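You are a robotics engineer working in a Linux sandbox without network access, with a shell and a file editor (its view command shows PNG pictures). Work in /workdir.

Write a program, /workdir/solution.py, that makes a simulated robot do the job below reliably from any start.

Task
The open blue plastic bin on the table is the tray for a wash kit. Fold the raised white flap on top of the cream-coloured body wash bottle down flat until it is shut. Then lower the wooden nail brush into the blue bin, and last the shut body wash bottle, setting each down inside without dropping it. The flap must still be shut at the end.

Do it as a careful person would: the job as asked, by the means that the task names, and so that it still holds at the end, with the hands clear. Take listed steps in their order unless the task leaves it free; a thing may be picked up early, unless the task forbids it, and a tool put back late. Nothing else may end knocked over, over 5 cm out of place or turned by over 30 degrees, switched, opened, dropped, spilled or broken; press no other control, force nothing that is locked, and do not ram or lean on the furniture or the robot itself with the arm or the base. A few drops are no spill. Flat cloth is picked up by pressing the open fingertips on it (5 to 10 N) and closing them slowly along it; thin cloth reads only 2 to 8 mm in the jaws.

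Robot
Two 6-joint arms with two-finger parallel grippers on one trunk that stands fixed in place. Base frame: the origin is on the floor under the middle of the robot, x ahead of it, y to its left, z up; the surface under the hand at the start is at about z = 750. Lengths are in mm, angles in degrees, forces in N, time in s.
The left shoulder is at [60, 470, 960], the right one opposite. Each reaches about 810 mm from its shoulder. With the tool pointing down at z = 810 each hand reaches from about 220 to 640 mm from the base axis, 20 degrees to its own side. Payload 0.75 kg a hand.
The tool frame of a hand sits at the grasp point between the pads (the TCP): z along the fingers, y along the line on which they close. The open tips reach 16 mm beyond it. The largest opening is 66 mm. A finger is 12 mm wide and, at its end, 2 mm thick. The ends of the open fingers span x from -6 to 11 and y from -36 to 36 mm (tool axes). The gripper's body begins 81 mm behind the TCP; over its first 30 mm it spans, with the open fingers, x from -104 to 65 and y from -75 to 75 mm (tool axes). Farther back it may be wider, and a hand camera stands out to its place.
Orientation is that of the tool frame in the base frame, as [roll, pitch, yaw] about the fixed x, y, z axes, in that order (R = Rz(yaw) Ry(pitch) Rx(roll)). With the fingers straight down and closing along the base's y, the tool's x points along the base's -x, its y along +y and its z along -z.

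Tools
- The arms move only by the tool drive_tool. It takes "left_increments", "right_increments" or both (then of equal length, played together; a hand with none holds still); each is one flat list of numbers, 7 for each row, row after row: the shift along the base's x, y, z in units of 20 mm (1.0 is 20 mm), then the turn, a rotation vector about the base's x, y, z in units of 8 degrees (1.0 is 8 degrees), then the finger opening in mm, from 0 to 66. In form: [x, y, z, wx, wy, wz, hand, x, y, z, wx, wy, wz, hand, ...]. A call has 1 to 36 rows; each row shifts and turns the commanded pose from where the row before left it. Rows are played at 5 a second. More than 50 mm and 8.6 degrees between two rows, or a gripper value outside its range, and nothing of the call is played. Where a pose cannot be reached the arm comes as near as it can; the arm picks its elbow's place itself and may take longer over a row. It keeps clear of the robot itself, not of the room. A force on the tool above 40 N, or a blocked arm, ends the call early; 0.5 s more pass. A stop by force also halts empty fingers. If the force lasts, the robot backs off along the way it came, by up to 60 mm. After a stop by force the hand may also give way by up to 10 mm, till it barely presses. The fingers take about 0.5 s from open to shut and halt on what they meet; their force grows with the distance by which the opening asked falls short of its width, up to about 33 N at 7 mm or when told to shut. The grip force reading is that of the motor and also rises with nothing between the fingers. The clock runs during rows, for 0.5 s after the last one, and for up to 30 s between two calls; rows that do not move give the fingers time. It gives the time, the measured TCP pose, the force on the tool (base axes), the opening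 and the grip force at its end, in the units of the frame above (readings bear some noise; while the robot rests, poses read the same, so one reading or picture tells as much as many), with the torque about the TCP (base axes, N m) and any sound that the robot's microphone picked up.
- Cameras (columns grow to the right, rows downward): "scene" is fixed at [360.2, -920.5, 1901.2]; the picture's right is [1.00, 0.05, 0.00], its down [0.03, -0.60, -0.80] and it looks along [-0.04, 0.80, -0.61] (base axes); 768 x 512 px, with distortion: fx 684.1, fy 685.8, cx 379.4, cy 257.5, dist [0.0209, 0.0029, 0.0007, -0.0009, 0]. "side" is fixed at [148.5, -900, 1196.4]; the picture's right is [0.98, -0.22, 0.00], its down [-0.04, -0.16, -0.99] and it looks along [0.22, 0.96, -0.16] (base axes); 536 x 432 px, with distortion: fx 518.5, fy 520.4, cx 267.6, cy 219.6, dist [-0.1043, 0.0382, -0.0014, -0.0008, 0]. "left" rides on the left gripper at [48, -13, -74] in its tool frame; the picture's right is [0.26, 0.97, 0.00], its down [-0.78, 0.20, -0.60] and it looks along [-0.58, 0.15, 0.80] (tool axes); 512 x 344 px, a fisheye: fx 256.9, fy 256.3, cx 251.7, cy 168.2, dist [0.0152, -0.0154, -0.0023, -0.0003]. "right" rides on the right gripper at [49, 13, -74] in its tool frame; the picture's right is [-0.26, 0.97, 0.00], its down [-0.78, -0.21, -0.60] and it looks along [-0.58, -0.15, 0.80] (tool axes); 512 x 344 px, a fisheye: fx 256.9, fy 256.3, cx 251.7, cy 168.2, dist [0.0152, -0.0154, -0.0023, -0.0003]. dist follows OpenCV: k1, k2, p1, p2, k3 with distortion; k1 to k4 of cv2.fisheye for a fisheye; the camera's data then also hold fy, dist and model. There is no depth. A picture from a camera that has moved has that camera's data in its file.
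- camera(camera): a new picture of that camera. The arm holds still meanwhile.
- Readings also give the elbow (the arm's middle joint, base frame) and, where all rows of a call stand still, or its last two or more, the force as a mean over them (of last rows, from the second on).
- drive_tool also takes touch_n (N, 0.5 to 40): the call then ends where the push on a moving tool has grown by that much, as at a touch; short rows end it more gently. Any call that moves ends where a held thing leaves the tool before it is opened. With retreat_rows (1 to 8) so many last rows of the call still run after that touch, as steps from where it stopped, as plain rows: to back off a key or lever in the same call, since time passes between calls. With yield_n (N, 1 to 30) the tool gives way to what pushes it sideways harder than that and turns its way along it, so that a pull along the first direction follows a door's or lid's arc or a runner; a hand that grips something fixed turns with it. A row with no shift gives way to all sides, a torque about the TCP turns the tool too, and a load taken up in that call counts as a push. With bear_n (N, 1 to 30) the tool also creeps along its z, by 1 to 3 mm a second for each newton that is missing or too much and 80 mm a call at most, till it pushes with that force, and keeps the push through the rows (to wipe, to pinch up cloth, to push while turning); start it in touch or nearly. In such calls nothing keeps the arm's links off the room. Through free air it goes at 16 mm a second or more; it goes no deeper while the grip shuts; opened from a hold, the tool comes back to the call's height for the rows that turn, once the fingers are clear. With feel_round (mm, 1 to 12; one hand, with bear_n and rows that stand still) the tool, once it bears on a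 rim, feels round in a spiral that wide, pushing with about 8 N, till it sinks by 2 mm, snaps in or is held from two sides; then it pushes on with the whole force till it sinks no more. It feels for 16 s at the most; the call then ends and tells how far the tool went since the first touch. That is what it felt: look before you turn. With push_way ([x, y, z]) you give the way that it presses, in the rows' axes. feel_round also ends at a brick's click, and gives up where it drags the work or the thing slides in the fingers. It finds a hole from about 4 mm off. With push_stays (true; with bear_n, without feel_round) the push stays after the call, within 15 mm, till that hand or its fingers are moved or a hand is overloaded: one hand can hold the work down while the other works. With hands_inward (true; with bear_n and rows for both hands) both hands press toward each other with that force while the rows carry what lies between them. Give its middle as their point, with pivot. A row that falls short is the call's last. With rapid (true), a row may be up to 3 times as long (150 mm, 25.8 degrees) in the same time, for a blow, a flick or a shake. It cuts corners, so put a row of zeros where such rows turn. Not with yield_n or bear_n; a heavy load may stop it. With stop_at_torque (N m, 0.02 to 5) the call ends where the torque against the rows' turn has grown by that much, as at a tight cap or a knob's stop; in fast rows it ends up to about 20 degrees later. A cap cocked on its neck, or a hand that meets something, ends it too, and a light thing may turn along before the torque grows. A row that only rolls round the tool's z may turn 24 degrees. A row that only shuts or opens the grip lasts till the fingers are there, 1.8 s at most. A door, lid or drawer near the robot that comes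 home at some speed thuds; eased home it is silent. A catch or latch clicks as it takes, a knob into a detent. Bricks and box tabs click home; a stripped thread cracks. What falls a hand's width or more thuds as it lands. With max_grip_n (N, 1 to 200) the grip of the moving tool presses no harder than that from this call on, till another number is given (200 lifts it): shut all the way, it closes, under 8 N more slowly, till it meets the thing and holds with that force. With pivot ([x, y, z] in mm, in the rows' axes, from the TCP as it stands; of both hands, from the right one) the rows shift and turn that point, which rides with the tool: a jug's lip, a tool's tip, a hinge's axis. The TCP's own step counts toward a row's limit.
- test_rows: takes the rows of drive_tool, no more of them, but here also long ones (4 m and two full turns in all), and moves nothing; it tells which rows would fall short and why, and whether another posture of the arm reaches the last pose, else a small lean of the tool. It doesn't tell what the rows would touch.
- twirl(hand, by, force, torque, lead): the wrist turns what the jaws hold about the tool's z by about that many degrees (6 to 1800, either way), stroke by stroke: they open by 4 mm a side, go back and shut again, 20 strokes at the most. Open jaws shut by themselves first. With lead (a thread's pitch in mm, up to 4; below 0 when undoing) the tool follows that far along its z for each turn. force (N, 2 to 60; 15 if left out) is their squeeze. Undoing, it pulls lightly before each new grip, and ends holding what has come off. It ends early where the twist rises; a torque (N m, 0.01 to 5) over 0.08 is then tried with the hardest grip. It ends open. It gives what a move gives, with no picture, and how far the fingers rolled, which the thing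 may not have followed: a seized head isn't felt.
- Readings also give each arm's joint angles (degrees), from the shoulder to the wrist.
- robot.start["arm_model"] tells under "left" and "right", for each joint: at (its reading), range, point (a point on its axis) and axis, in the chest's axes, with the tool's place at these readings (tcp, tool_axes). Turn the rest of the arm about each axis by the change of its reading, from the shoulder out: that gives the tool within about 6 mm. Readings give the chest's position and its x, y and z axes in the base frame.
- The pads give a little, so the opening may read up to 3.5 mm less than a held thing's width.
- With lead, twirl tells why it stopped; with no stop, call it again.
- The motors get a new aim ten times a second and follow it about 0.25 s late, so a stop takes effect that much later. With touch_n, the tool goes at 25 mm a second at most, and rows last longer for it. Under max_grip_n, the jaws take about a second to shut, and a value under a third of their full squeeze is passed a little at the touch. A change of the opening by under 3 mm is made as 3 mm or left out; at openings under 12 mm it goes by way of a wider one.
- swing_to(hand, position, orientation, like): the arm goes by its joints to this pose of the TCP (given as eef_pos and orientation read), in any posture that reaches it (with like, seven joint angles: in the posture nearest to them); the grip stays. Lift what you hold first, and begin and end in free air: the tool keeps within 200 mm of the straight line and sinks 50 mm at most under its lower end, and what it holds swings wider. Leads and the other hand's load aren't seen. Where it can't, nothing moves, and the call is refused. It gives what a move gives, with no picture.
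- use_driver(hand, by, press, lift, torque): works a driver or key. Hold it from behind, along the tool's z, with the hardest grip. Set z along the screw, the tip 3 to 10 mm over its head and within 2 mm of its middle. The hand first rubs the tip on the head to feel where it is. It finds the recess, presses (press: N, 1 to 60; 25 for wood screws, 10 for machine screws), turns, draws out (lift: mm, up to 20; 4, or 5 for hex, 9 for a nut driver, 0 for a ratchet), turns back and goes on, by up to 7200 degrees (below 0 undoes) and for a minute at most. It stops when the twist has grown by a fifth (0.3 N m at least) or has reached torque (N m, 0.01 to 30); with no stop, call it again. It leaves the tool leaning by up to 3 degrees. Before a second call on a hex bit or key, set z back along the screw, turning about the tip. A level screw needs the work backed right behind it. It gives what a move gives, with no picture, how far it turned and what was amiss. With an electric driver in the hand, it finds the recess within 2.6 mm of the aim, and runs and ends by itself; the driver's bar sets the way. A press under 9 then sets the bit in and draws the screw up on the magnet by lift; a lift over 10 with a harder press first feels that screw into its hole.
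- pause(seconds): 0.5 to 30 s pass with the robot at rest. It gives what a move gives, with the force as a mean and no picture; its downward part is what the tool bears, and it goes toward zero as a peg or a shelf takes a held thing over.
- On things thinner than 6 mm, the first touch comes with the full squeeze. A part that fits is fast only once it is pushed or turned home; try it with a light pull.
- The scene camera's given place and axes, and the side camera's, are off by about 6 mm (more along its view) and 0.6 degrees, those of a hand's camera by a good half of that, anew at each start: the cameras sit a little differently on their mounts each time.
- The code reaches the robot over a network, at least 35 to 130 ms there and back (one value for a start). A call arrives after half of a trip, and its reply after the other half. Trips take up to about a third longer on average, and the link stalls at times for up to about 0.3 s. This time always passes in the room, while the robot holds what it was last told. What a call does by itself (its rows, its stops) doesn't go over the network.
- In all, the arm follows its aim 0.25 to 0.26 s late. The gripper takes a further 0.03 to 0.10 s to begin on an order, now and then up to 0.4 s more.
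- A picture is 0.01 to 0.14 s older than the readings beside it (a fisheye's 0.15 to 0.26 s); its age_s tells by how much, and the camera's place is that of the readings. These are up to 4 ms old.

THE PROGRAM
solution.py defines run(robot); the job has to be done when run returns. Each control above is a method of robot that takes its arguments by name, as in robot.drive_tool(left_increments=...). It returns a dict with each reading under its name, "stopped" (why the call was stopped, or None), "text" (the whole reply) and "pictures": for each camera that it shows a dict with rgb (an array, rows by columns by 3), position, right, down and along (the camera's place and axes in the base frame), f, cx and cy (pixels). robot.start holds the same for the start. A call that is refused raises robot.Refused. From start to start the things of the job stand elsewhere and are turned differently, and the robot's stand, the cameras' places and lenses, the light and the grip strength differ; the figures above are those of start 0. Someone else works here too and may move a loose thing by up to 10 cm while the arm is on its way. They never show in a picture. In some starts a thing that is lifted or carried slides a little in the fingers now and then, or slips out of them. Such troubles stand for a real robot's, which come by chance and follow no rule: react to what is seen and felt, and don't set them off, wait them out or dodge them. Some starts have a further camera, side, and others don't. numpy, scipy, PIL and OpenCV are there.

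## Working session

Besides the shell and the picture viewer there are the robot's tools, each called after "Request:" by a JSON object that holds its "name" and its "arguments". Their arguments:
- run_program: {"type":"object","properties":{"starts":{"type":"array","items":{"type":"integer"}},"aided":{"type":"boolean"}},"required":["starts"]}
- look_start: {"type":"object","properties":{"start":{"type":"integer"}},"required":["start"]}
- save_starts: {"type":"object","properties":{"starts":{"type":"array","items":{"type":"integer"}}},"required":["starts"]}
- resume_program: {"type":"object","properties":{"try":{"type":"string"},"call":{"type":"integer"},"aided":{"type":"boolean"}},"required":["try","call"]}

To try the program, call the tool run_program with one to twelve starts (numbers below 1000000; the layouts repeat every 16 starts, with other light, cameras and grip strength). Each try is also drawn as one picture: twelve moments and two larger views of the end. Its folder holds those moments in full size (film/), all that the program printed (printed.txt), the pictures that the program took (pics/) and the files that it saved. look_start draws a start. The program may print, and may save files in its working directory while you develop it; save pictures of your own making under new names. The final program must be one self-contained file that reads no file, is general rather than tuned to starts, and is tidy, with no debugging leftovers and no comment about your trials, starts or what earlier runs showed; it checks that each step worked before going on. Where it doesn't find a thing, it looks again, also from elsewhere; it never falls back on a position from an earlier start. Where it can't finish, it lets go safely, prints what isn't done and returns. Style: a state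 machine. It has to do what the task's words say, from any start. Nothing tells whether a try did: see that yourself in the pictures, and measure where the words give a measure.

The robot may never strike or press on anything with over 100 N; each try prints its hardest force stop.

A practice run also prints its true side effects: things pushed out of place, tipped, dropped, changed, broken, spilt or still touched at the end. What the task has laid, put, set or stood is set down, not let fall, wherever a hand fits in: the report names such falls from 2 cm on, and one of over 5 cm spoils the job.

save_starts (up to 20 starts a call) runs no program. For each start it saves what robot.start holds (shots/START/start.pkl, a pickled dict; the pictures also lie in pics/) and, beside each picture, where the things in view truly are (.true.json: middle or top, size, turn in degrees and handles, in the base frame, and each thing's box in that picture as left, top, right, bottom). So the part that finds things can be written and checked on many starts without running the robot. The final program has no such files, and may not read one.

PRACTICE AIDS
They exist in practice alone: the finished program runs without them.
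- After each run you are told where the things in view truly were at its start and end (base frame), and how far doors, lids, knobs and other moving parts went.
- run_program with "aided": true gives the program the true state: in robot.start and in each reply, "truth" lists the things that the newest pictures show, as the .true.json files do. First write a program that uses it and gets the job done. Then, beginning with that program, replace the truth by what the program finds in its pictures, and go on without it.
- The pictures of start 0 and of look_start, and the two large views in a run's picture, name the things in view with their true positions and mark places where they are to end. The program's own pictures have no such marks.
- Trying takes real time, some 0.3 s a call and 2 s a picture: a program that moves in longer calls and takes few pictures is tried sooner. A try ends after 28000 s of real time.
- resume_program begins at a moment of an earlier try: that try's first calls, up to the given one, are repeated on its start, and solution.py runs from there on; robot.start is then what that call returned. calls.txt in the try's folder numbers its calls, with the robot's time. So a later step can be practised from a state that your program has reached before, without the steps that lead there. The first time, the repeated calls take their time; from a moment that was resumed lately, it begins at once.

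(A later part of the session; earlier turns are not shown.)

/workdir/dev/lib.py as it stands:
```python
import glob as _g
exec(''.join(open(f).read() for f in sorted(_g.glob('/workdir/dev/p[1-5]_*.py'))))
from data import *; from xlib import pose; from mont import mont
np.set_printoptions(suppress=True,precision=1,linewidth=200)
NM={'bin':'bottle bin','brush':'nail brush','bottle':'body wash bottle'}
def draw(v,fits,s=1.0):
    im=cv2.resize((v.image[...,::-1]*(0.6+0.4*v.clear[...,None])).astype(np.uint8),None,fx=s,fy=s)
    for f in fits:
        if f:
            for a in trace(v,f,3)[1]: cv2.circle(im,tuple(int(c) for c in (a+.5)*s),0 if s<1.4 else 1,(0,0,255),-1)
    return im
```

```bash
cd /workdir/dev; cat p1_geom.py p2_models.py p3_fit.py
```

```text
"""Pack a wash kit: shut the bottle's flap, then set the nail brush and the bottle into the blue bin.

The things are found by fitting their shapes to the cameras' pictures. The class Job, at the end, is the state
machine that does the steps and checks each of them. Lengths are in mm and angles in degrees, in the base frame.
"""
import copy
from dataclasses import dataclass, replace
from enum import Enum, auto

import cv2
import numpy as np
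from scipy.spatial import ConvexHull
from scipy.spatial.transform import Rotation

# ---------------------------------------------------------------- geometry and cameras

UP = np.array([0.0, 0.0, 1.0])


def unit(v):
    v = np.asarray(v, float)
    return v / np.maximum(np.linalg.norm(v, axis=-1, keepdims=True), 1e-9)


def turn(rotvec):
    """Rotation matrix of a rotation vector in degrees."""
    return Rotation.from_rotvec(np.asarray(rotvec, float), degrees=True).as_matrix()


def turn_of(matrix):
    """Rotation vector, in degrees, of a rotation matrix."""
    return Rotation.from_matrix(matrix).as_rotvec(degrees=True)


def about(axis, angle):
    """Rotation matrices about a base axis (0, 1 or 2) for one angle in degrees or many."""
    cos, sin = np.cos(np.radians(angle)), np.sin(np.radians(angle))
    i, j = (axis + 1) % 3, (axis + 2) % 3
    matrix = np.zeros(np.shape(angle) + (3, 3))
    matrix[..., axis, axis] = 1
    matrix[..., i, i], matrix[..., i, j], matrix[..., j, i], matrix[..., j, j] = cos, -sin, sin, cos
    return matrix


def spin(yaw):
    return about(2, yaw)


def wrap(angle, period=360.0):
    return (angle + period / 2) % period - period / 2


class Camera:
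    """Lens model and pose of one picture; axes holds right, down and along as columns."""

    def __init__(self, picture):
        self.position = np.array(picture["position"], float)
        axes = np.column_stack([picture["right"], picture["down"], picture["along"]])
        self.axes = Rotation.from_matrix(axes).as_matrix()
        self.focal = np.array([picture["f"], picture.get("fy", picture["f"])], float)
        self.centre = np.array([picture["cx"], picture["cy"]], float)
        self.dist = np.zeros(5)
        given = np.array(picture.get("dist", []), float)
        self.dist[:len(given)] = given
        self.fisheye = picture.get("model") == "fisheye"

    def project(self, points):
        """Pixels of base-frame points; points outside the lens's field land far off."""
        p = (np.asarray(points, float) - self.position) @ self.axes
        k = self.dist
        if self.fisheye:
            r = np.maximum(np.hypot(p[..., 0], p[..., 1]), 1e-9)
            t = np.minimum(np.arctan2(r, p[..., 2]), 1.6)
            s = t * t
            q = p[..., :2] * (t * (1 + s * (k[0] + s * (k[1] + s * (k[2] + s * k[3])))) / r)[..., None]
        else:
            q = p[..., :2] / np.maximum(p[..., 2:], 1.0)
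            x, y = q[..., 0], q[..., 1]
            s = np.minimum(x * x + y * y, 1.5)
            g = 1 + s * (k[0] + s * (k[1] + s * k[4]))
            q = np.stack([x * g + 2 * k[2] * x * y + k[3] * (s + 2 * x * x),
                          y * g + 2 * k[3] * x * y + k[2] * (s + 2 * y * y)], -1)
        return np.clip(q * self.focal + self.centre, -4000, 4000)


# ---------------------------------------------------------------- shapes of the things

TABLE_Z = 750.0

# Height, half width and half thickness of the bottle's body. The hinge lies on its +y side.
BOTTLE_PROFILE = [(0, 31, 18), (4, 34, 21), (24, 34.5, 21.3), (63, 30.8, 19.8), (95, 34, 21.4),
                  (120, 33.8, 21), (135, 26.7, 18.5), (157, 16.5, 16.5)]
CAP_RADIUS, CAP_BOTTOM, CAP_TOP, FLAP_TOP = 19.2, 157.0, 175.0, 185.5
HINGE = np.array([0.0, 19.0, 177.0])
BRUSH_HALF_LENGTH, BRUSH_HALF_WIDTH, WOOD_BOTTOM, BRUSH_HEIGHT = 47.2, 17.8, 14.0, 34.0
# The bin's length runs along its y; the cut-out end is at -y.
BIN_HALF_WIDTH, BIN_HALF_LENGTH, BIN_HEIGHT, BIN_LOW_END, BIN_LIP, BIN_FLOOR = 74.4, 117.2, 125.0, 66.0, 11.0, 4.0


def oval(half_x, half_y, z, power=2.0, count=28):
    t = np.linspace(0, 2 * np.pi, count, endpoint=False)
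    c, s = np.cos(t), np.sin(t)
    return np.column_stack([half_x * np.sign(c) * np.abs(c) ** (2 / power),
                            half_y * np.sign(s) * np.abs(s) ** (2 / power), np.full(count, float(z))])


def rounded_rectangle(half_x, half_y, radius, z):
    return np.array([[sx * (half_x - radius + radius * np.cos(t)), sy * (half_y - radius + radius * np.sin(t)), z]
                     for sx in (-1, 1) for sy in (-1, 1) for t in np.linspace(0, np.pi / 2, 5)])


def block(xs, ys, zs):
    return np.array([[x, y, z] for x in xs for y in ys for z in zs], float)


def swing_flap(points, angle):
    """Points of the shut flap, in the bottle's frame, once it stands open by the angle."""
    return (np.asarray(points, float) - HINGE) @ turn([-angle, 0, 0]).T + HINGE


def bottle_parts(flap):
    """Convex pieces of the bottle; the flap is the last one."""
    rings = [oval(a, b, z, 2.0 if a == b else 2.6) for z, a, b in BOTTLE_PROFILE]
    parts = [np.vstack(pair) for pair in zip(rings, rings[1:])]
    parts.append(np.vstack([oval(CAP_RADIUS, CAP_RADIUS, z) for z in (CAP_BOTTOM, CAP_TOP)]))
    lid = np.vstack([oval(CAP_RADIUS, CAP_RADIUS, z) for z in (CAP_TOP + 1, FLAP_TOP)])
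    return parts + [swing_flap(lid, flap)]


def brush_parts():
    """The brush's wooden block; its dark bristles hardly show."""
    levels = ((2, WOOD_BOTTOM), (0, WOOD_BOTTOM + 2), (0, BRUSH_HEIGHT - 4.4), (1.3, BRUSH_HEIGHT - 1.3),
              (4.4, BRUSH_HEIGHT))
    return [np.vstack([rounded_rectangle(BRUSH_HALF_LENGTH - inset, BRUSH_HALF_WIDTH - inset, 12 - inset, z)
                       for inset, z in levels])]


def bin_parts():
    """Convex pieces whose union has the bin's silhouette."""
    def ring(z):
        taper = 3.6 * (1 - z / BIN_HEIGHT)
        return rounded_rectangle(BIN_HALF_WIDTH - taper, BIN_HALF_LENGTH - taper, 3, z)

    shell = np.vstack([ring(0), ring(BIN_HEIGHT)])
    walls = [shell[shell[:, 1] > 0], shell[shell[:, 0] > 0], shell[shell[:, 0] < 0]]
    lips = [block((side * (BIN_HALF_WIDTH - BIN_LIP), side * (BIN_HALF_WIDTH - 3)),
                  (1 - BIN_HALF_LENGTH, 4 - BIN_HALF_LENGTH), (BIN_LOW_END, BIN_HEIGHT)) for side in (-1, 1)]
    return [np.vstack([ring(0), ring(BIN_LOW_END)])] + walls + lips


def bin_rim():
    """Points on the outer top edge of each wall, each with the edge's direction, clockwise from above."""
    corners = np.array([[-1, -1, 1], [-1, 1, 1], [1, 1, 1], [1, -1, 1]]) * [BIN_HALF_WIDTH, BIN_HALF_LENGTH, BIN_HEIGHT]
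    low_end = np.array([[1, -1, 1], [-1, -1, 1]]) * [BIN_HALF_WIDTH - BIN_LIP, BIN_HALF_LENGTH - 1.7, BIN_LOW_END]
    return np.array([(a + (b - a) * share, unit(b - a)) for a, b in [*zip(corners, corners[1:]), low_end]
                     for share in np.linspace(0.02, 0.98, 28)])


BIN_RIM = bin_rim()
RIGID_PARTS = {"brush": brush_parts(), "bin": bin_parts()}

# How a thing may rest: the turn from its own frame, and then the shift that lays it on its support.
RESTS = {
    "upright": (np.eye(3), np.zeros(3)),
    "lying": (np.roll(np.eye(3), 1, 0), np.array([-63.0, 0.0, 21.3])),
    "on its edge": (turn([0, 90, 0]), np.array([-63.0, 0.0, 34.3])),
    "on its back": (turn([180, 0, 0]), np.array([0.0, 0.0, BRUSH_HEIGHT])),
    "on its side": (turn([90, 0, 0]), np.array([0.0, (WOOD_BOTTOM + BRUSH_HEIGHT) / 2, BRUSH_HALF_WIDTH])),
}
FALLEN_RESTS = {"bottle": ["lying", "on its edge"], "brush": ["on its back", "on its side"], "bin": []}


@dataclass
class Thing:
    """A thing resting at foot, the point of its support under its middle."""
    name: str
    foot: np.ndarray
    yaw: float = 0.0
    rest: str = "upright"
    flap: float = 0.0
    top_only: bool = False  # the brush's sides lie in shade and do not show

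    def to_base(self, points):
        """Points given in the thing's own frame, in the base frame."""
        rotation, shift = RESTS[self.rest]
        return (np.asarray(points, float) @ rotation.T + shift) @ spin(self.yaw).T + self.foot

    def to_own(self, points):
        rotation, shift = RESTS[self.rest]
        return ((np.asarray(points, float) - self.foot) @ spin(self.yaw) - shift) @ rotation

    def parts(self):
        own = bottle_parts(self.flap) if self.name == "bottle" else RIGID_PARTS[self.name]
        return [self.to_base(part) for part in own]

    def shown_parts(self):
        return [part[part[:, 2] > part[:, 2].max() - 5] if self.top_only else part for part in self.parts()]

    def guises(self):
        """The ways in which the thing may show at its next sight."""
        if self.name == "brush":
            return [replace(self, top_only=top_only) for top_only in (False, True)]
        if self.name == "bottle" and self.rest == "upright" and self.flap < 100:
            return [replace(self, flap=flap) for flap in {self.flap, 0.0, 35.0, 70.0, 100.0}]
        return [self]


def screens(other, thing, eye):
    """The parts of another thing that may hide the thing from the eye."""
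    if other.name == "bin" and inside_bin(other, thing.foot):
        xs, ys = (-BIN_HALF_WIDTH, BIN_HALF_WIDTH), (-BIN_HALF_LENGTH, BIN_HALF_LENGTH)
        x, y, _ = other.to_own(eye)
        walls = [block([np.clip(x, *xs)], ys, (0, BIN_HEIGHT))] * int(abs(x) > xs[1])
        walls += [block(xs, [np.clip(y, *ys)], (0, BIN_HEIGHT if y > 0 else BIN_LOW_END))] * int(abs(y) > ys[1])
        return [other.to_base(wall) for wall in walls]
    if thing.name == "bin" and inside_bin(thing, other.foot):
        return other.parts() if other.name == "bottle" else []
    return other.parts() if np.linalg.norm(other.foot - eye) < np.linalg.norm(thing.foot - eye) else []


def inside_bin(tray, point):
    return bool((np.abs(tray.to_own(point)[:2]) < [BIN_HALF_WIDTH - 8, BIN_HALF_LENGTH - 8]).all())


# Edges of the wide open fingers as the left hand's camera sees them, in the tool frame; mirrored for the right one.
FINGER_EDGES = np.array([[[-0.4, -33, 12], [-3.7, -33, -25]], [[-1.9, 33, 12], [-9.8, 33, -25]],
                         [[6, -33, 14.9], [0, -33, 14.5]], [[6, 33, 16.3], [0, 33, 16.2]],
                         [[9, -37.5, 13], [19, -39.3, -17]], [[9, 36.4, 13], [19, 33.9, -17]]])


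def finger_hulls(opening):
    """The two fingers as convex point sets in the tool frame."""
    hulls = []
    for side in (-1, 1):
        slices = [block(xs, (side * (opening / 2 + inner), side * (opening / 2 + outer)), (z,))
                  for z, xs, inner, outer in ((16, (-4, 8), 0, 3), (-45, (-24, 27), 3, 27),
                                              (-60, (-29, 31), 5, 28), (-78, (-22, 22), 7, 28))]
        hulls.append(np.vstack(slices))
    return hulls


# ---------------------------------------------------------------- fitting shapes to pictures

FINE = (5, 4, 3, 3, 2, 2)  # how many pixels from the outline borders are sought, step by step


def ramp(value, zero, one):
    return np.clip((value - zero) / (one - zero), 0.0, 1.0)


def tints(image):
    """How red and how blue each pixel is beside its green."""
    logs = np.log(image + 8)
    return logs[..., ::2] - logs[..., 1:2]


def colour_match(image, cast, name):
    """How well each pixel's colour suits the named thing, from 0 to 1."""
    (red, blue), light = np.moveaxis(tints(image) - cast, -1, 0), image[..., 1]
    if name == "bin":
        return ramp(blue, 0.18, 0.38) * ramp(red, -0.05, -0.2)
    if name == "brush":
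        bleached = 0.08 * ramp(image[..., 0], 240, 252)  # overexposure takes the tint out of the wood
        red, blue = red + bleached, blue - bleached
        return ramp(red, -0.04, 0.03) * ramp(red, 0.45, 0.33) * ramp(blue, -0.1, -0.22) * ramp(light, 50, 100)
    white = ramp(red, -0.3, -0.17) * ramp(red, 0.19, 0.09) * ramp(blue, -0.42, -0.28) * ramp(blue, 0.3, 0.16)
    cream = ramp(blue - red, 0.16, 0.02)
    return white * (0.5 + 0.5 * cream) * ramp(light, 35, 85)


def sample(image, pixels):
    """Interpolated values of an image at a 2-D array of pixel positions."""
    pixels = pixels.astype(np.float32)
    return cv2.remap(image, pixels[..., 0], pixels[..., 1], cv2.INTER_LINEAR, borderMode=cv2.BORDER_CONSTANT)


def outline(parts, eye, count):
    """Points on the silhouette of a union of convex parts, their outward directions and parts."""
    ahead = unit(np.mean([unit(part - eye).mean(0) for part in parts], 0))
    across = unit(np.cross(ahead, np.eye(3)[np.argmin(np.abs(ahead))]))
    frame = np.column_stack([across, np.cross(ahead, across), ahead])

    def flat(points):
        local = unit(points - eye) @ frame
        return local[:, :2] / np.maximum(local[:, 2:], 0.05)

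    loops = []
    for part in parts:
        loop = part[cv2.convexHull((flat(part) * 1000).astype(np.float32), returnPoints=False)[:, 0]]
        loop = np.vstack([loop, loop[:1]])
        loops.append((loop, flat(loop), np.linalg.norm(np.diff(unit(loop - eye), axis=0), axis=1)))
    rays = unit(np.vstack(parts) - eye)
    step = 2.8 * np.linalg.norm(np.ptp(rays, axis=0)) / count
    points, normals = [], []
    for loop, _, lengths in loops:
        ends = np.r_[0, np.cumsum(lengths)]
        along = np.arange(step / 2, ends[-1], step)
        k = np.searchsorted(ends, along) - 1
        edge = loop[k + 1] - loop[k]
        here = loop[k] + edge * ((along - ends[k]) / lengths[k])[:, None]
        points.append(here)
        normals.append(unit(np.cross(edge, here - eye)))
    owners = np.repeat(np.arange(len(parts)), [len(p) for p in points])
    points, normals = np.vstack(points), np.vstack(normals)
    beyond = flat(points + 0.3 * normals)
    keep = np.ones(len(points), bool)
    for _, corners, _ in loops:
        edge = np.diff(corners, axis=0)
        gap = beyond[:, None] - corners[:-1]
        keep &= (edge[:, 0] * gap[..., 1] - edge[:, 1] * gap[..., 0] < 0).any(1)
    return points[keep], normals[keep], owners[keep]


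class View(Camera):
    """A picture with its camera.

    A hand's camera is thought to be turned by lean (give or take doubt) about the pivot, and to be higher by rise.
    """

    def __init__(self, picture, pivot=None, lean=np.zeros(3), rise=0.0, doubt=0.3):
        super().__init__(picture)
        self.image = cv2.GaussianBlur(np.asarray(picture["rgb"], np.float32), (0, 0), 0.8)
        self.clear = np.ones(self.image.shape[:2], np.float32)
        self.clear[:2] = self.clear[-2:] = self.clear[:, :2] = self.clear[:, -2:] = 0
        self.fixed = pivot is None
        self.pivot = self.position if self.fixed else pivot
        self.lean, self.rise, self.doubt = lean, rise, doubt
        self.least_share = 0.5  # so much of a thing's outline is expected to be in view
        self.matches = {}
        # A view of the whole room is about grey on average, which tells the camera's colour cast.
        self.cast = 0.7 * (np.median(tints(self.image), axis=(0, 1)) - [-0.09, 0.04]) if self.fixed else np.zeros(2)
        if self.fisheye:
            rows, columns = np.indices(self.clear.shape)
            self.clear[np.hypot(columns - self.centre[0], rows - self.centre[1]) > 1.02 * self.focal[0]] = 0

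    def guess(self, thing):
        return Fit(thing, self.lean, self.rise)

    def silhouette(self, parts):
        mask = np.zeros(self.clear.shape, np.uint8)
        for part in parts:
            cv2.fillConvexPoly(mask, cv2.convexHull(np.round(self.project(part)).astype(np.int32)), 1)
        return mask

    def hide(self, parts, margin):
        """Mark the pixels covered by these parts as telling nothing."""
        grown = cv2.dilate(self.silhouette(parts), np.ones((2 * margin + 1,) * 2, np.uint8))
        self.clear = self.clear * (grown == 0)

    def shade(self, name, parts):
        """In front of these parts of the blue bin, whatever is not blue suits the named thing, however dim it is."""
        not_blue = self.silhouette(parts) * ramp(tints(self.image)[..., 1], 0.3, 0.1)
        self.matches = {name: np.maximum(self.match(name), not_blue).astype(np.float32)}

    def match(self, name):
        if name not in self.matches:
            self.matches[name] = colour_match(self.image, self.cast, name).astype(np.float32)
        return self.matches[name]

    def edges(self, name, pixels, normals, reach):
        """Offset along each normal to the likeliest border of the thing, its evidence, and whether it is in view."""
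        offsets = np.arange(-reach - 5, reach + 6.0)
        lines = pixels[:, None] + offsets[:, None] * normals[:, None]
        sideways = normals[:, None, ::-1] * [1, -1]
        colours = sum(sample(self.image, lines + k * sideways) for k in (-1, 0, 1)) / 3
        match, clear = sample(self.match(name), lines), sample(self.clear, lines)

        def at(array, shift):
            return array[:, 5 + shift:len(offsets) - 5 + shift]

        def step(shift):
            return np.linalg.norm(at(colours, shift - 1) - at(colours, shift + 1), axis=-1)

        before, strength, after = step(-1), step(0), step(1)
        inside = np.maximum(at(match, -2), (at(match, -3) + at(match, -5)) / 2)
        outside = (at(match, 3) + at(match, 4)) / 2
        faint = np.clip(0.14 * at(colours, -2).max(-1), 10, 18)
        evidence = (strength >= before) * (strength > after) * strength / (strength + faint)
        # Where the bin's rim has a wall beyond it, its outer edge is the one that darkens outward.
        inner_edge = (name == "bin") * (at(colours, 1) > at(colours, -1))[..., 2]
        evidence *= (0.1 + 0.9 * inside) * (1 - (0.4 + 0.5 * inner_edge) * outside)
        evidence *= at(clear, -3) * at(clear, 3) > 0.9
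        offsets = offsets[5:-5]
        best = np.argmax(evidence / (1 + (offsets / reach) ** 2), axis=1)
        pick = np.arange(len(best)), best
        fraction = 0.5 * (after - before)[pick] / np.maximum((2 * strength - before - after)[pick], 1e-3)
        seen = clear[:, reach + 2] * clear[:, reach + 8] > 0.9
        return offsets[best] + np.clip(fraction, -0.5, 0.5), evidence[pick] * seen, seen


@dataclass
class Fit:
    """A thing as found in one view. The camera truly is turned by lean about its pivot and higher by rise."""
    thing: Thing
    lean: np.ndarray
    rise: float = 0.0
    score: float = 0.0
    shown: float = 0.0


def as_read(view, fit, points):
    """True points, moved to where the camera's given pose has to look for them."""
    return (points - view.pivot - fit.rise * UP) @ turn(fit.lean) + view.pivot


def trace(view, fit, reach):
    """The thing's expected outline in the view, with the borders found beside it."""
    thing, parts = fit.thing, fit.thing.shown_parts()
    eye = turn(fit.lean) @ (view.position - view.pivot) + view.pivot + fit.rise * UP
    points, outward, owners = outline(parts, eye, 150)
    on_flap = owners == len(parts) - 1
    if thing.name == "bin":
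        # A wall seen edge-on mirrors the table, so its foot does not show; the rim always does.
        heights = points[:, 2] - thing.foot[2]
        on_rim = (np.abs(heights[:, None] - [BIN_LOW_END, BIN_HEIGHT]) < 0.1).any(1)
        keep = ~on_rim & ((heights > 3) | (np.abs(outward[:, 2]) > 0.13))
        points = np.vstack([points[keep], thing.to_base(BIN_RIM[:, 0])])
        across = unit(np.cross(BIN_RIM[:, 1] @ spin(thing.yaw).T, points[-len(BIN_RIM):] - eye))
        outward, on_flap = np.vstack([outward[keep], across]), np.zeros(len(points), bool)
    pixels = view.project(as_read(view, fit, points))
    normals = unit(view.project(as_read(view, fit, points + 0.5 * outward)) - pixels)
    return (as_read(view, fit, points), pixels, normals, on_flap) + view.edges(thing.name, pixels, normals, reach)


def refine(view, fit, reaches):
    """Draw the outline onto the picture's borders by moving the thing and correcting the camera."""
    first_flap = fit.thing.flap
    flap_spread = 12.0 if fit.thing.name == "bottle" and fit.thing.rest == "upright" else 0.01
    # Unknowns: x, y, yaw, flap, the camera's lean about x and y, its rise, and glare that widens the outline.
    stiffness = 1 / np.array([100, 100, 60, flap_spread, view.doubt, view.doubt, 3.5, 0.3]) ** 2
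    glare, degree = 0.0, np.pi / 180
    for reach in reaches:
        thing = fit.thing
        points, pixels, normals, on_flap, offsets, evidence, _ = trace(view, fit, reach)
        x_axis, y_axis = np.eye(3)[:2]
        motions = [x_axis, y_axis, degree * np.cross(UP, points - as_read(view, fit, thing.foot)),
                   degree * on_flap[:, None] * np.cross(points - as_read(view, fit, thing.to_base(HINGE)),
                                                        spin(thing.yaw)[:, 0]),
                   degree * np.cross(points - view.pivot, x_axis), degree * np.cross(points - view.pivot, y_axis), -UP]
        slopes = [((view.project(points + 0.1 * motion) - pixels) * normals).sum(1) * 10 for motion in motions]
        jacobian = np.column_stack(slopes + [np.ones(len(points))])
        strain = np.array([0, 0, 0, thing.flap - first_flap, *(fit.lean - view.lean)[:2], fit.rise - view.rise, glare])
        change = np.zeros(8)
        for _ in range(4):
            misfit = (offsets - glare - jacobian @ change) / (0.4 * reach)
            weighted = jacobian.T * (evidence / (1 + misfit ** 2) ** 2 / (1 + (reach / 3) ** 2))
            change = np.linalg.solve(weighted @ jacobian + np.diag(stiffness),
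                                     weighted @ (offsets - glare) - stiffness * strain)
        glare += change[7]
        moved = replace(thing, foot=thing.foot + [*change[:2], 0], yaw=wrap(thing.yaw + change[2]),
                        flap=float(np.clip(thing.flap + change[3], 0, 150)))
        fit = Fit(moved, fit.lean + [*change[4:6], 0], fit.rise + change[6])
    points, _, _, _, offsets, evidence, seen = trace(view, fit, 3)
    fit.shown = float(seen.mean())
    # From close by, small errors of the shapes show as well as the picture's blur.
    spread = np.hypot(1.1, 0.7 * view.focal[0] / np.linalg.norm(points - view.position, axis=1))
    agreement = evidence @ np.exp(-0.5 * ((offsets - glare) / spread) ** 2)
    agreement /= max(seen.sum(), view.least_share * len(seen))
    inside = view.silhouette([as_read(view, fit, part) for part in fit.thing.shown_parts()]) * view.clear > 0
    fit.score = float(agreement * ramp(view.match(fit.thing.name)[inside].mean(), 0.15, 0.55)) if inside.any() else 0.0
    return fit


def likely_places(view, model, middle, half_size, count):
    """Places in a square round middle where the model would cover pixels of its colour, and little more."""
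    cell, margin = 4.0, 48
    inner, outer = [], []
    for part in replace(model, foot=np.zeros(3), yaw=0.0).parts():
        centre = part.mean(0)
        spokes = (part - centre)[::max(1, len(part) // (8 if model.name == "bottle" else 24)) | 1]
        inner += [centre + spokes * 0.85, centre + spokes * 0.4]
        outer += [centre + spokes + gap * unit(spokes * [1, 1, 0]) for gap in (12, 30)]
    probes = np.vstack(inner + outer)
    weights = np.repeat([1.0, -0.5 if model.name == "bin" else -0.85], len(probes) // 2) * 2 / len(probes)
    levels = np.round(probes[:, 2] / 8).astype(int)
    size = int(2 * half_size / cell)
    axis = (np.arange(size + 2 * margin) - margin) * cell - half_size
    grid = np.stack(np.meshgrid(middle[0] + axis, middle[1] + axis, [model.foot[2]], indexing="ij"), -1)[:, :, 0]
    support = view.match(model.name) * view.clear
    maps = {level: sample(support, view.project(as_read(view, view.guess(model), grid + 8 * level * UP)))
            for level in set(levels)}
    yaws = np.arange(0, 180 if model.name == "brush" else 360, 15)
    scores = np.zeros((len(yaws), size, size), np.float32)
    for score, yaw in zip(scores, yaws):
        cells = np.round((probes @ spin(yaw).T)[:, :2] / cell).astype(int) + margin
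        for (i, j), level, weight in zip(cells, levels, weights.tolist()):
            score += weight * maps[level][i:i + size, j:j + size]
    grid = grid[margin:-margin, margin:-margin]
    best, places = scores.max(0) * in_work_area(grid), []
    floor = max(0.3 * best.max(), 0.05)
    while len(places) < count and best.max() > floor:
        i, j = np.unravel_index(np.argmax(best), best.shape)
        best[max(i - 10, 0):i + 11, max(j - 10, 0):j + 11] = 0
        places.append(replace(model, foot=grid[i, j], yaw=float(yaws[np.argmax(scores[:, i, j])])))
    return places


def in_work_area(points):
    """Whether points lie in front of the robot and about within an arm's reach."""
    return (points[..., 0] > 120) & (np.hypot(points[..., 0] - 60, np.abs(points[..., 1]) - 470) < 900)


def find(view, models, middle, half_size):
    """Fits of the models in a square round middle, best first, each at another place."""
    rough = (7, 6, 4, 3) if view.fixed else (14, 10, 7, 5, 4)
    fits = [refine(view, view.guess(place), rough) for model in models
            for place in likely_places(view, model, middle, half_size, 10 if half_size > 200 else 3)]
    for thing in [fit.thing for fit in best_apart(fits)[:2]]:
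        if thing.rest == "upright" and thing.name != "brush":
            for flap in {model.flap for model in models}:
                for extra in range(0, 360, 30) if thing.name == "bin" else range(0, 360 if flap else 180, 45):
                    turned = replace(thing, yaw=thing.yaw + extra, flap=flap)
                    fits.append(refine(view, view.guess(turned), (2 * rough[0],) + rough))
        elif thing.name == "bottle":
            turned = replace(thing, foot=thing.to_base([0, 0, 100]) * [1, 1, 0] + thing.foot * UP, yaw=thing.yaw + 180)
            fits.append(refine(view, view.guess(turned), (2 * rough[0],) + rough))
    fits.sort(key=lambda fit: -fit.score)
    return best_apart([refine(view, fit, FINE) for fit in fits[:4] + best_apart(fits)[1:3]])


def best_of(fits):
    return max(fits, key=lambda fit: fit.score)


def best_apart(fits):
    """The fits, best first, without those that a better one stands close to."""
    kept = []
    for fit in sorted(fits, key=lambda fit: -fit.score):
        if all(np.linalg.norm(fit.thing.foot - other.thing.foot) > 50 for other in kept):
            kept.append(fit)
    return kept


def track(view, thing):
    """The fit of a thing that is thought to be about where it was."""
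    return best_of(refine(view, view.guess(thing), reaches + FINE) for reaches in ((20, 14, 10, 7), (8,)))
```

```bash
cd /workdir/dev; cat p4_arm.py; cat show.py; cat t13.py; cat dbg.py
```

```text
# ---------------------------------------------------------------- arms

SHOULDERS = {"left": np.array([60.0, 470.0, 960.0]), "right": np.array([60.0, -470.0, 960.0])}
UPPER_ARM, FOREARM, HAND, UPPER_ARM_BEND = 305.9, 300.0, 199.7, 11.31
EASY_STRETCH, FULL_STRETCH = 562.0, 590.0  # of the wrist from the shoulder
JOINT_RANGES = np.array([[-120, 120], [-100, 68], [5, 175], [-110, 110], [14, 122], [-168, 168]])
WIDE_OPEN = 66.0
BLOCKED = 15.0  # an upward force that friction does not explain
FREE_HEIGHT = TABLE_Z + 265.0  # from here up the empty hand passes over everything


class Setback(Exception):
    """A step did not work out; the state machine decides what comes next."""


class Slipped(Setback):
    """The held thing has left the fingers."""


def attitude(heading, pitch=0.0, roll=0.0):
    """Tool rotation with the fingers down, swung toward the heading by pitch and to its left by roll."""
    return spin(heading) @ about(0, roll) @ about(1, -np.asarray(pitch)) @ np.diag([-1.0, 1.0, -1.0])


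def tool_pose(side, joints):
    """Position and rotation of the tool at the joint angles."""
    waist = spin(joints[0])
    forearm = waist @ about(1, joints[1] + joints[2])
    rotation = forearm @ spin(joints[3]) @ about(1, joints[4]) @ spin(joints[5])
    return elbow_at(side, joints) + FOREARM * forearm[:, 2] + HAND * rotation[:, 2], rotation


def elbow_at(side, joints):
    return SHOULDERS[side] + UPPER_ARM * (spin(joints[..., 0]) @ about(1, joints[..., 1] + UPPER_ARM_BEND))[..., 2]


def joints_for(side, position, rotation):
    """Elbow-up joint angles for one or many tool poses, and how far the wrist is from the shoulder."""
    wrist = position - HAND * rotation[..., 2] - SHOULDERS[side]
    stretch = np.linalg.norm(wrist, axis=-1)
    span = np.clip(stretch, 100.0, UPPER_ARM + FOREARM - 3)
    waist = np.degrees(np.arctan2(wrist[..., 1], wrist[..., 0]))
    slope = np.degrees(np.arccos(wrist[..., 2] / stretch))
    lift = np.degrees(np.arccos((UPPER_ARM ** 2 + span ** 2 - FOREARM ** 2) / (2 * UPPER_ARM * span)))
    bend = np.degrees(np.arccos((span ** 2 - UPPER_ARM ** 2 - FOREARM ** 2) / (2 * UPPER_ARM * FOREARM)))
    rest = np.swapaxes(spin(waist) @ about(1, slope - lift + bend), -1, -2) @ rotation
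    wrist_joints = np.degrees([np.arctan2(rest[..., 1, 2], rest[..., 0, 2]), np.arccos(np.clip(rest[..., 2, 2], -1, 1)),
                               np.arctan2(rest[..., 2, 1], -rest[..., 2, 0])])
    return np.stack([waist, slope - lift - UPPER_ARM_BEND, bend + UPPER_ARM_BEND, *wrist_joints], -1), stretch


class Mount:
    """Finds how far a hand's camera sits from its given place, from where the open fingers show in its pictures."""
    OFFSETS = block(np.arange(-11, 11.1), np.arange(-8, 8.1), np.arange(-15, 15.1))

    def __init__(self, side, picture, position, rotation):
        edges, counts = FINGER_EDGES * [1, 1 if side == "left" else -1, 1], (14, 14, 4, 4, 10, 10)
        points = np.vstack([np.linspace(*edge, count) for edge, count in zip(edges, counts)]) @ rotation.T + position
        along = np.repeat(unit(edges[:, 1] - edges[:, 0]), counts, 0) @ rotation.T
        camera = Camera(picture)
        self.pixels = camera.project(points - (self.OFFSETS @ rotation.T)[:, None])
        self.normals = unit(camera.project(points + along) - camera.project(points))[:, ::-1] * [1, -1]
        self.evidence, self.offset = [], np.zeros(3)

    def add(self, picture):
        logs = np.log(cv2.GaussianBlur(np.asarray(picture["rgb"], np.float32), (0, 0), 1.3) + 20)
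        slopes = sum(sample(cv2.Sobel(logs, -1, 1 - k, k) / 8, self.pixels) * self.normals[:, k, None] for k in (0, 1))
        strength = np.linalg.norm(slopes, axis=-1)
        self.evidence.append((strength / (strength + 0.07)).mean(1))
        mean = np.mean(self.evidence, 0)
        self.offset = np.average(self.OFFSETS, 0, np.exp(60 * (mean - mean.max())))


class Arm:
    """One arm. Poses are level ones: the readings, corrected by the lean and rise that its camera has shown."""

    def __init__(self, robot, side):
        self.robot, self.side, self.shoulder = robot, side, SHOULDERS[side]
        self.opening = WIDE_OPEN
        self.held_width, self.load = None, []
        self.clicks = 0
        self.slack = np.zeros(6)
        self.waist_lean, self.rise, self.doubt = np.zeros(3), 0.0, 3.5
        self.read(robot.start)
        self.aim = self.rotation
        self.first_picture = robot.start["pictures"][side], self.read_position, self.read_rotation
        self.mount = Mount(side, *self.first_picture)
        if self.width > WIDE_OPEN - 1:
            self.mount.add(self.first_picture[0])

    def read(self, reply):
        side = self.side
        self.read_position = np.array(reply[f"{side}_eef_pos"], float)
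        self.read_rotation = Rotation.from_euler("xyz", reply[f"{side}_orientation"], degrees=True).as_matrix()
        self.joints = np.delete(reply[f"{side}_joint angles"], 2) * ([-1, 1, 1, -1, 1, -1] if side == "left" else 1.0)
        self.width = reply[f"{side}_gripper_width"]
        self.support = reply[f"{side}_wrist_force"][2]  # the upward force on the tool, with the joints' friction

    @property
    def lean(self):
        return spin(self.joints[0]) @ self.waist_lean

    @property
    def position(self):
        return self.read_position + self.rise * UP

    @property
    def rotation(self):
        return turn(self.lean) @ self.read_rotation

    def learn(self, fit):
        """Take over a fit's corrections. The upright bottle shows the lean best; after it, no other thing counts."""
        telling = fit.thing.name == "bottle" and fit.thing.rest == "upright" and fit.shown > 0.65
        if telling or self.doubt > 1:
            self.waist_lean = spin(-self.joints[0]) @ fit.lean
            self.doubt = 1.0 if telling else 2.5
        self.rise = fit.rise

    def bearing(self, point):
        """Direction from the shoulder to the point, in degrees."""
        return np.degrees(np.arctan2(*(point - self.shoulder)[1::-1]))

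    def distance(self, point):
        return np.linalg.norm((point - self.shoulder)[..., :2], axis=-1)

    def unlean(self, position, rotation):
        """The tool rotation to be read when it truly has the given one."""
        return turn(-spin(self.bearing(position.reshape(-1, 3).mean(0))) @ self.waist_lean) @ rotation

    def solve(self, position, rotation):
        return joints_for(self.side, position - self.rise * UP, self.unlean(position, rotation))

    def raised(self, position, rotation, height):
        """The position lifted to at least the height, and drawn toward the shoulder where the reach demands it."""
        lift = np.maximum(height - position[..., 2], 0.0)[..., None] * UP
        wrist = position - self.rise * UP - HAND * self.unlean(position, rotation)[..., 2] - self.shoulder
        stretch = np.clip(np.linalg.norm(wrist, axis=-1), EASY_STRETCH, FULL_STRETCH - 1)
        allowed = np.sqrt(np.maximum(stretch ** 2 - (wrist + lift)[..., 2] ** 2, 1.0))
        excess = np.maximum(np.linalg.norm(wrist[..., :2], axis=-1) - allowed, 0.0)
        return position + lift - excess[..., None] * unit(wrist * [1, 1, 0])

    def drive(self, steps):
        """Play (shift, turn) steps and one of rest; tells whether all were played."""
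        rows = [[*(shift / 20), *(rotvec / 8), self.opening] for shift, rotvec in steps] + [[0] * 6 + [self.opening]]
        for first in range(0, len(rows), 36):
            reply = self.robot.drive_tool(**{f"{self.side}_increments": np.ravel(rows[first:first + 36]).tolist()})
            self.read(reply)
            self.clicks += any(line.startswith("heard") and "click" in line for line in reply["text"].splitlines())
            if self.held_width is not None and self.width < 0.5 * self.held_width:
                self.held_width, self.load = None, []
                raise Slipped("the thing has slipped out of the fingers")
            if reply["stopped"]:
                return False
        return True

    def shift(self, offset):
        """Move the commanded pose by the offset, whatever the joints make of it."""
        count = int(np.linalg.norm(offset) / 12) + 1
        return self.drive([(np.asarray(offset, float) / count, np.zeros(3))] * count)

    def set_opening(self, opening):
        changed = opening != self.opening
        self.opening, self.held_width, self.load = opening, None, []
        if changed:
            self.drive([(np.zeros(3), np.zeros(3))])

    def follow(self, poses, pace=30.0):
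        """Pass through the poses. Friction alone may stop a stretched arm; it then goes on more slowly."""
        for attempt in range(10):
            before = self.position
            if self.play(poses, 8.0 if attempt else pace):
                return
            stretched = self.solve(self.position, self.rotation)[1] > EASY_STRETCH - 20
            if attempt and not (stretched and np.linalg.norm(self.position - before) > 2):
                break
            left = np.linalg.norm(poses[-1][0] - self.position)
            poses = [pose for pose in poses[:-1] if np.linalg.norm(poses[-1][0] - pose[0]) < left - 10] + poses[-1:]
        raise Setback("the arm is held up")

    def play(self, poses, pace):
        """Pass through the poses joint by joint, leading each joint by the play that its friction gives it."""
        start, joints, slack = self.joints, self.joints, self.slack
        aims, self.aim = [joints + slack], poses[-1][1]
        for position, rotation in poses:
            goal = self.solve(position, rotation)[0]
            play = np.array([0.13, self.distance(position) / 520, 0.35, 0.35, 0.2, 0.15])
            slack = np.where(np.abs(goal - joints) > 0.15, np.sign(goal - joints) * play, slack)
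            aims += [joints + slack + 0.1 * (goal - joints), goal + slack]
            joints = goal
        played = self.drive([step for pair in zip(aims, aims[1:]) for step in self.steps_between(*pair, pace)])
        moved = self.joints - start
        carried = np.clip(self.slack + aims[-1] - aims[0] - moved, -play, play)
        self.slack = np.where(np.abs(moved) > 0.35, slack, carried)
        return played

    def steps_between(self, first, last, pace):
        count = int(abs(last[2] - first[2]) / (3 if min(first[2], last[2]) < 60 else 12)) + 1
        while True:
            poses = [tool_pose(self.side, joints) for joints in np.linspace(first, last, count + 1)]
            steps = [(b[0] - a[0], turn_of(b[1] @ a[1].T)) for a, b in zip(poses, poses[1:])]
            longest = max(max(np.linalg.norm(shift) / pace, np.linalg.norm(rotvec) / 8) for shift, rotvec in steps)
            if longest <= 1:
                return steps
            count = max(count + 1, int(count * longest))

    def move(self, position, rotation, tolerance=2.5, pace=20.0):
        """Go straight to a nearby pose and correct until the readings agree within the tolerance, axis by axis."""
        for _ in range(5):
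            count = int(np.linalg.norm(position - self.position) / 35) + 1
            self.follow([(point, rotation) for point in np.linspace(self.position, position, count + 1)[1:]], pace)
            miss = position - self.position
            if np.linalg.norm(miss / tolerance) < 1:
                return
            if miss[2] < -4 and self.support > BLOCKED:
                raise Setback("something is in the hand's way")
        if np.linalg.norm(miss / np.add(tolerance, 8)) > 1:
            raise Setback("the hand cannot get to its place")

    def column(self, position, rotation, height):
        """Poses from the given one straight up to the height."""
        count = int(max(height - position[2], 0) / 45) + 1
        return [(self.raised(position, rotation, z), rotation) for z in np.linspace(position[2], height, count + 1)[1:]]

    def lift(self, height):
        for shortfall in (8, 14, 20):
            if self.position[2] < height - shortfall:
                self.follow(self.column(self.position, self.aim, height), 20.0)
        if self.position[2] < height - 25:
            raise Setback("the hand cannot rise")

    def draw_back(self, opening):
        """Open the fingers so far, rise into free air, and open them fully there."""
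        self.set_opening(min(opening, WIDE_OPEN))
        self.lift(FREE_HEIGHT)
        self.set_opening(WIDE_OPEN)

    def travel(self, position, rotation, height, tolerance=6.0):
        """Go to a pose by way of the given height."""
        self.lift(height)
        above = self.column(position, rotation, height)[::-1]
        self.follow(above[:1])
        if position[2] < height:
            if np.linalg.norm(self.position - above[0][0]) > 8:
                self.move(*above[0], tolerance=8.0)
            self.follow(above[1:] + [(position, rotation)], 20.0)
        if np.linalg.norm((self.position - position) / tolerance) > 1:
            self.move(position, rotation, tolerance)

    def park(self):
        home = self.shoulder * [1, 0.85, 1] + [220, 0, 160]
        if np.linalg.norm(self.position - home) > 50:
            self.travel(home, attitude(0), FREE_HEIGHT, tolerance=40.0)

    def press_down(self, farthest, hardest, done=lambda: False):
        """Go down in small steps until the hand stalls and pushes with hardest N more than friction; then ease off.

        Tells whether it came to that push.
        """
        start, lead, friction, firm = self.position, 0.0, 6.0, False
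        while not (firm or done()) and start[2] - self.position[2] < farthest and lead < 80:
            before = self.position
            self.shift((start - before) * [0.5, 0.5, 0] - 4 * UP)
            sunk = before[2] - self.position[2]
            lead = max(lead + 4 - sunk, 0.0)  # how far the command lies past what stops the hand
            if sunk > 3.2 and self.support < friction + 3:
                lead, friction = 0.0, np.clip(self.support, 5.5, friction + 1)
            firm = lead > 4 and self.support > friction + hardest
        self.shift(lead * UP)
        return firm

    def view_of(self, picture, position, rotation):
        """A picture taken at this pose of the tool, with the fingers and their load masked as they are now."""
        picture = {**picture, "position": picture["position"] + rotation @ self.mount.offset}
        view = View(picture, position, self.lean, self.rise, self.doubt)
        view.hide([hull @ rotation.T + position for hull in finger_hulls(self.width)], 4)
        view.hide([part @ rotation.T + position for part in self.load], 10)
        if self.load:
            view.least_share = 0.25
        return view

    def view(self):
        picture = self.robot.camera(camera=self.side)["pictures"][self.side]
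        if self.width > WIDE_OPEN - 1 and len(self.mount.evidence) < 6:
            self.mount.add(picture)
        return self.view_of(picture, self.read_position, self.read_rotation)

    def field_of_view(self):
        """A function that tells by how many pixels points of the tool frame lie inside the picture's free part."""
        _, position, rotation = self.first_picture
        view = self.view_of(*self.first_picture)
        free = np.pad(view.clear > 0, 200).astype(np.uint8)
        depth = cv2.distanceTransform(free, cv2.DIST_L2, 3) - cv2.distanceTransform(1 - free, cv2.DIST_L2, 3)
        last = np.array(depth.shape[::-1]) - 1
        return lambda points: sample(depth, np.clip(view.project(points @ rotation.T + position) + 200, 0, last))
from lib import *
import sys
def load(run): return pickle.load(open(glob.glob(f'/workdir/runs/{run.replace("s","*_start")}/pics.pkl')[0],'rb'))
def mkfit(d): return d and Fit(Thing(**d['thing']),*[d[k] for k in('lean','rise','score','shown')])
def mkview(d):
    p,R=d['tool']; v=View({**d['pic'],'position':d['pic']['position']+R@d.get('mount',np.zeros(3))},p,d['lean'],d['rise'],d.get('doubt',2.))
    v.hide([h@R.T+p for h in finger_hulls(d['width'])],4); v.hide([h@R.T+p for h in d.get('load',[])],10)
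    if d.get('load'): v.least_share=.25
    return v
if __name__=='__main__':
    ims=[]; w=int(sys.argv[1]); run=None
    for a in sys.argv[2:]:
        if ':' in a: run,a=a.split(':'); P=load(run)
        d=P[int(a)]; v=mkview(d); f=mkfit(d['fit'])
        im=draw(v,[f]); cv2.putText(im,f"{run}#{a} {f.score if f else 0:.2f}",(2,335),0,.6,(0,255,0),2); ims.append(im)
    mont(ims,max(1,1540//w),'../pics/m.png',w)
from show import *
from multiprocessing import Pool
def work(p):
    out=[]
    for i,d in enumerate(pickle.load(open(p,'rb'))):
        f=mkfit(d['fit']); T=d['truth'].get(NM[d['name']])
        if not f or not T or d['held']: continue
        v=mkview(d); err=np.linalg.norm(f.thing.foot[:2]-T['centre'][:2])
        inbin=d['name']!='bin' and 'bin' in d['things'] and inside_bin(Thing(**d['things']['bin']),f.thing.foot)
        if inbin: continue
        g=refine(v,f,FINE); ins=v.silhouette([as_read(v,f,q) for q in f.thing.shown_parts()])*v.clear>0
        if ins.any(): out.append((p[8:19],i,d['name'],f.thing.rest,err,g.score,g.shown,np.median(v.image[ins],0),v.match(d['name'])[ins].mean(),np.linalg.norm(g.thing.foot-f.thing.foot)))
    return out
if __name__=='__main__':
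    np.set_printoptions(precision=2,suppress=True,linewidth=200)
    with Pool(8) as P: R=sum(P.map(work,sorted(glob.glob('../runs/01[1-9]_*/pics.pkl')+glob.glob('../runs/0[2-9]?_*/pics.pkl'))),[])
    for n in NM:
        t=[r for r in R if r[2]==n and r[4]<22 and r[3]=='upright' and not r[0].startswith(('014_start38','013_start39'))]; fa=[r for r in R if r[2]==n and r[4]>40]
        print(n,len(t),'true',np.percentile([r[5] for r in t],[0,1,5,25,50]),'moved',np.percentile([r[9] for r in t],[50,99,100]),'false',np.sort([r[5] for r in fa])[::-1][:5])
        for r in sorted(t,key=lambda r:r[5])[:6]: print('   ',r[0],r[1],'s%.2f sh%.2f'%r[5:7],r[7].round(),'m%.2f'%r[8])
    print('brightest brush',sorted([tuple(r[7].round().tolist()) for r in R if r[2]=='brush' and r[4]<22],key=lambda c:-c[2])[:6])

# ======== development hooks
import pickle as _pk, time as _tm, traceback as _tb
np.set_printoptions(suppress=True,precision=1,linewidth=220)
_NM={'bin':'bottle bin','brush':'nail brush','bottle':'body wash bottle'}
class _R:
    def __init__(s,r): s.r=r; s.start=r.start; s.Refused=r.Refused; s.T={t['name']:t for t in r.start.get('truth',[])}; s.n=0; s.t=0; s.log=open('log.txt','w'); s.pics=[]; s.last=None
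    def p(s,*a): print(*a,file=s.log,flush=True)
    def _t(s,r):
        s.n+=1; s.t=r.get('time',s.t)
        for t in r.get('truth',[]):
            o=s.T.get(t['name'])
            if o and t['name'] in _NM.values() and s.job and not(s.job.arm and s.job.arm.held_width and _NM[s.job.target]==t['name']):
                d=np.linalg.norm(np.subtract(t['centre'],o['centre']))
                if d>2.5 or abs(t['tilt']-o['tilt'])>1: s.p('      !! moved',t['name'],o['centre'],'->',t['centre'],'yaw',o['yaw'],t['yaw'],'tilt',t['tilt'])
            s.T[t['name']]=t
    def drive_tool(s,**k):
        r=s.r.drive_tool(**k); s._t(r); h='left' if 'left_increments' in k else 'right'; rows=np.reshape(k[h+'_increments'],(-1,7))
        ex=[l[:60] for l in r['text'].split('\n') if not l.startswith(('time','left','right','chest','stop'))]
        a=s.job.arm; f=s.T.get('body wash bottle flip lid',{}).get('now'); tr=''
        if a and a.held_width and _NM[s.job.target] in s.T:
            t=s.T[_NM[s.job.target]]; tr=f"held {np.array(t['centre'])-r[h+'_eef_pos']} tilt {t['tilt']} z {t['foot_top_z'][0]}"
            if s.job.target=='bottle': tr+=f" ax {np.degrees(unit(np.subtract(s.T['body wash bottle flip lid']['centre'],t['centre']))[:2])}"
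        if a:
            Rm=turn(a.lean)@Rotation.from_euler('xyz',r[h+'_orientation'],degrees=True).as_matrix(); tr+=f" rerr {np.linalg.norm(turn_of(Rm@a.aim.T)):.1f} s{joints_for(h,np.array(r[h+'_eef_pos']),turn(-a.lean)@Rm)[1]:.0f}"
        s.p(f"      .{s.n} t{s.t:.0f} {h[0]} n{len(rows)} d{rows[:,:3].sum(0)*20} at",np.array(r[h+'_eef_pos']),'F',np.array(r[h+'_wrist_force']).round(),'w',r[h+'_gripper_width'],'flap',f,tr,*(['STOP',r['stopped'][11:90]] if r['stopped'] else []),*ex)
        return r
    def camera(s,**k):
        r=s.r.camera(**k); s._t(r); s.last=r['pictures'][k['camera']]; return r
def _wrap(cls,name,fn):
    old=getattr(cls,name); setattr(cls,name,lambda s,*a,**k:fn(old,s,*a,**k))
def _sight(old,s,exp,*a,**k):
    name=exp.name; f=old(s,exp,*a,**k); R=s.robot; t=R.T.get(_NM[name]); arm=s.arm
    R.pics.append(dict(pic=R.last,mount=arm.mount.offset,tool=(arm.read_position,arm.read_rotation),width=arm.width,load=arm.load,name=name,lean=arm.lean,rise=arm.rise,doubt=arm.doubt,known=vars(exp),things={k:vars(t) for k,t in s.things.items()},truth=dict(R.T),fit=f and {**vars(f),'thing':vars(f.thing)},held=arm.held_width and s.target,call=R.n,side=arm.side))
    if f: R.p(f"   see#{len(R.pics)-1} {name} z{arm.position[2]:.0f} s{f.score:.2f} sh{f.shown:.2f} {f.thing.rest}",f.thing.foot,f'yaw {f.thing.yaw:.0f} flap {f.thing.flap:.0f} lean',f.lean,f'rise {f.rise:.1f}',*(['err',f.thing.foot[:2]-t['centre'][:2],f"{wrap(f.thing.yaw-t['yaw'],360 if name=='bin' else 180):.1f}"] if t else []))
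    else: R.p(f'   see#{len(R.pics)-1}',name,'NONE')
    return f
_wrap(Job,'identify',_sight)
def _state(n):
    def f(old,s,*a,**k):
        s.robot.state=n; s.robot.p(f'{n.upper()} {s.target} call {s.robot.n} t {s.robot.t:.0f}')
        try: return old(s,*a,**k)
        except Exception as e: s.robot.p('  ** SETBACK',repr(e)); raise
    _wrap(Job,n,f)
for _n in 'search fold press pick place inspect recover release set_down'.split(): _state(_n)
def _pl(old,s,*a,**k):
    r=old(s,*a,**k); s.arm.robot.p('   plan',s.arm.side,s.site.name,*[np.round(x,1) for x in r]); return r
_wrap(Transfer,'plan_drop',_pl)
def _pt(old,s):
    old(s); t=s.transfer; s.robot.p('   transfer',t.arm.side,t.site.name,t.site.foot,round(t.site.yaw),s.grip,s.drop,'cost',t.pick_cost(s.grip[None]),t.drop_cost(s.grip[None],s.drop[None]))
_wrap(Job,'plan_transfer',_pt)
def _st(old,s):
    r=old(s); s.robot.p('   stance',r[0].side,r[1]); return r
_wrap(Job,'take_stance',_st)
def run(robot):
    R=_R(robot); R.job=None; t0=_tm.time()
    try: R.job=Job(R); R.job.run()
    except Exception: R.p(_tb.format_exc()); print(_tb.format_exc())
    R.p('END',R.t,R.n,'real',round(_tm.time()-t0)); _pk.dump(R.pics,open('pics.pkl','wb'))
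# practice-only: let go of the carried thing once, to rehearse the recovery
import os as _os
_SAB=__SAB__
def _key(s):
    t=s.robot.start.get('truth',[]); b=[x for x in t if x['name']=='body wash bottle']
    return b and tuple(int(c) for c in b[0]['centre'][:2])
def _lift(old,a,height):
    job=a.robot.job; todo=_SAB.get(_key(job))
    if a.held_width and todo and todo[0][0]==job.target and job.robot.state=='pick':
        _,h,off,rv=todo.pop(0); a.robot.p('   SABOTAGE',h,off)
        a.follow(a.column(a.position,a.aim,a.position[2]+h),20.)
        if off is not None: a.move(a.position+off,a.aim@turn(rv),15.)
        a.robot.drive_tool(**{a.side+'_increments':[0,0,0,0,0,0,60.]*3})
    return old(a,height)
_wrap(Arm,'lift',_lift)
```

```bash
cd /workdir/dev; python3 show.py 400 018s34:18 20 21 22 23 27 30 37
```

```text
(no output)
```

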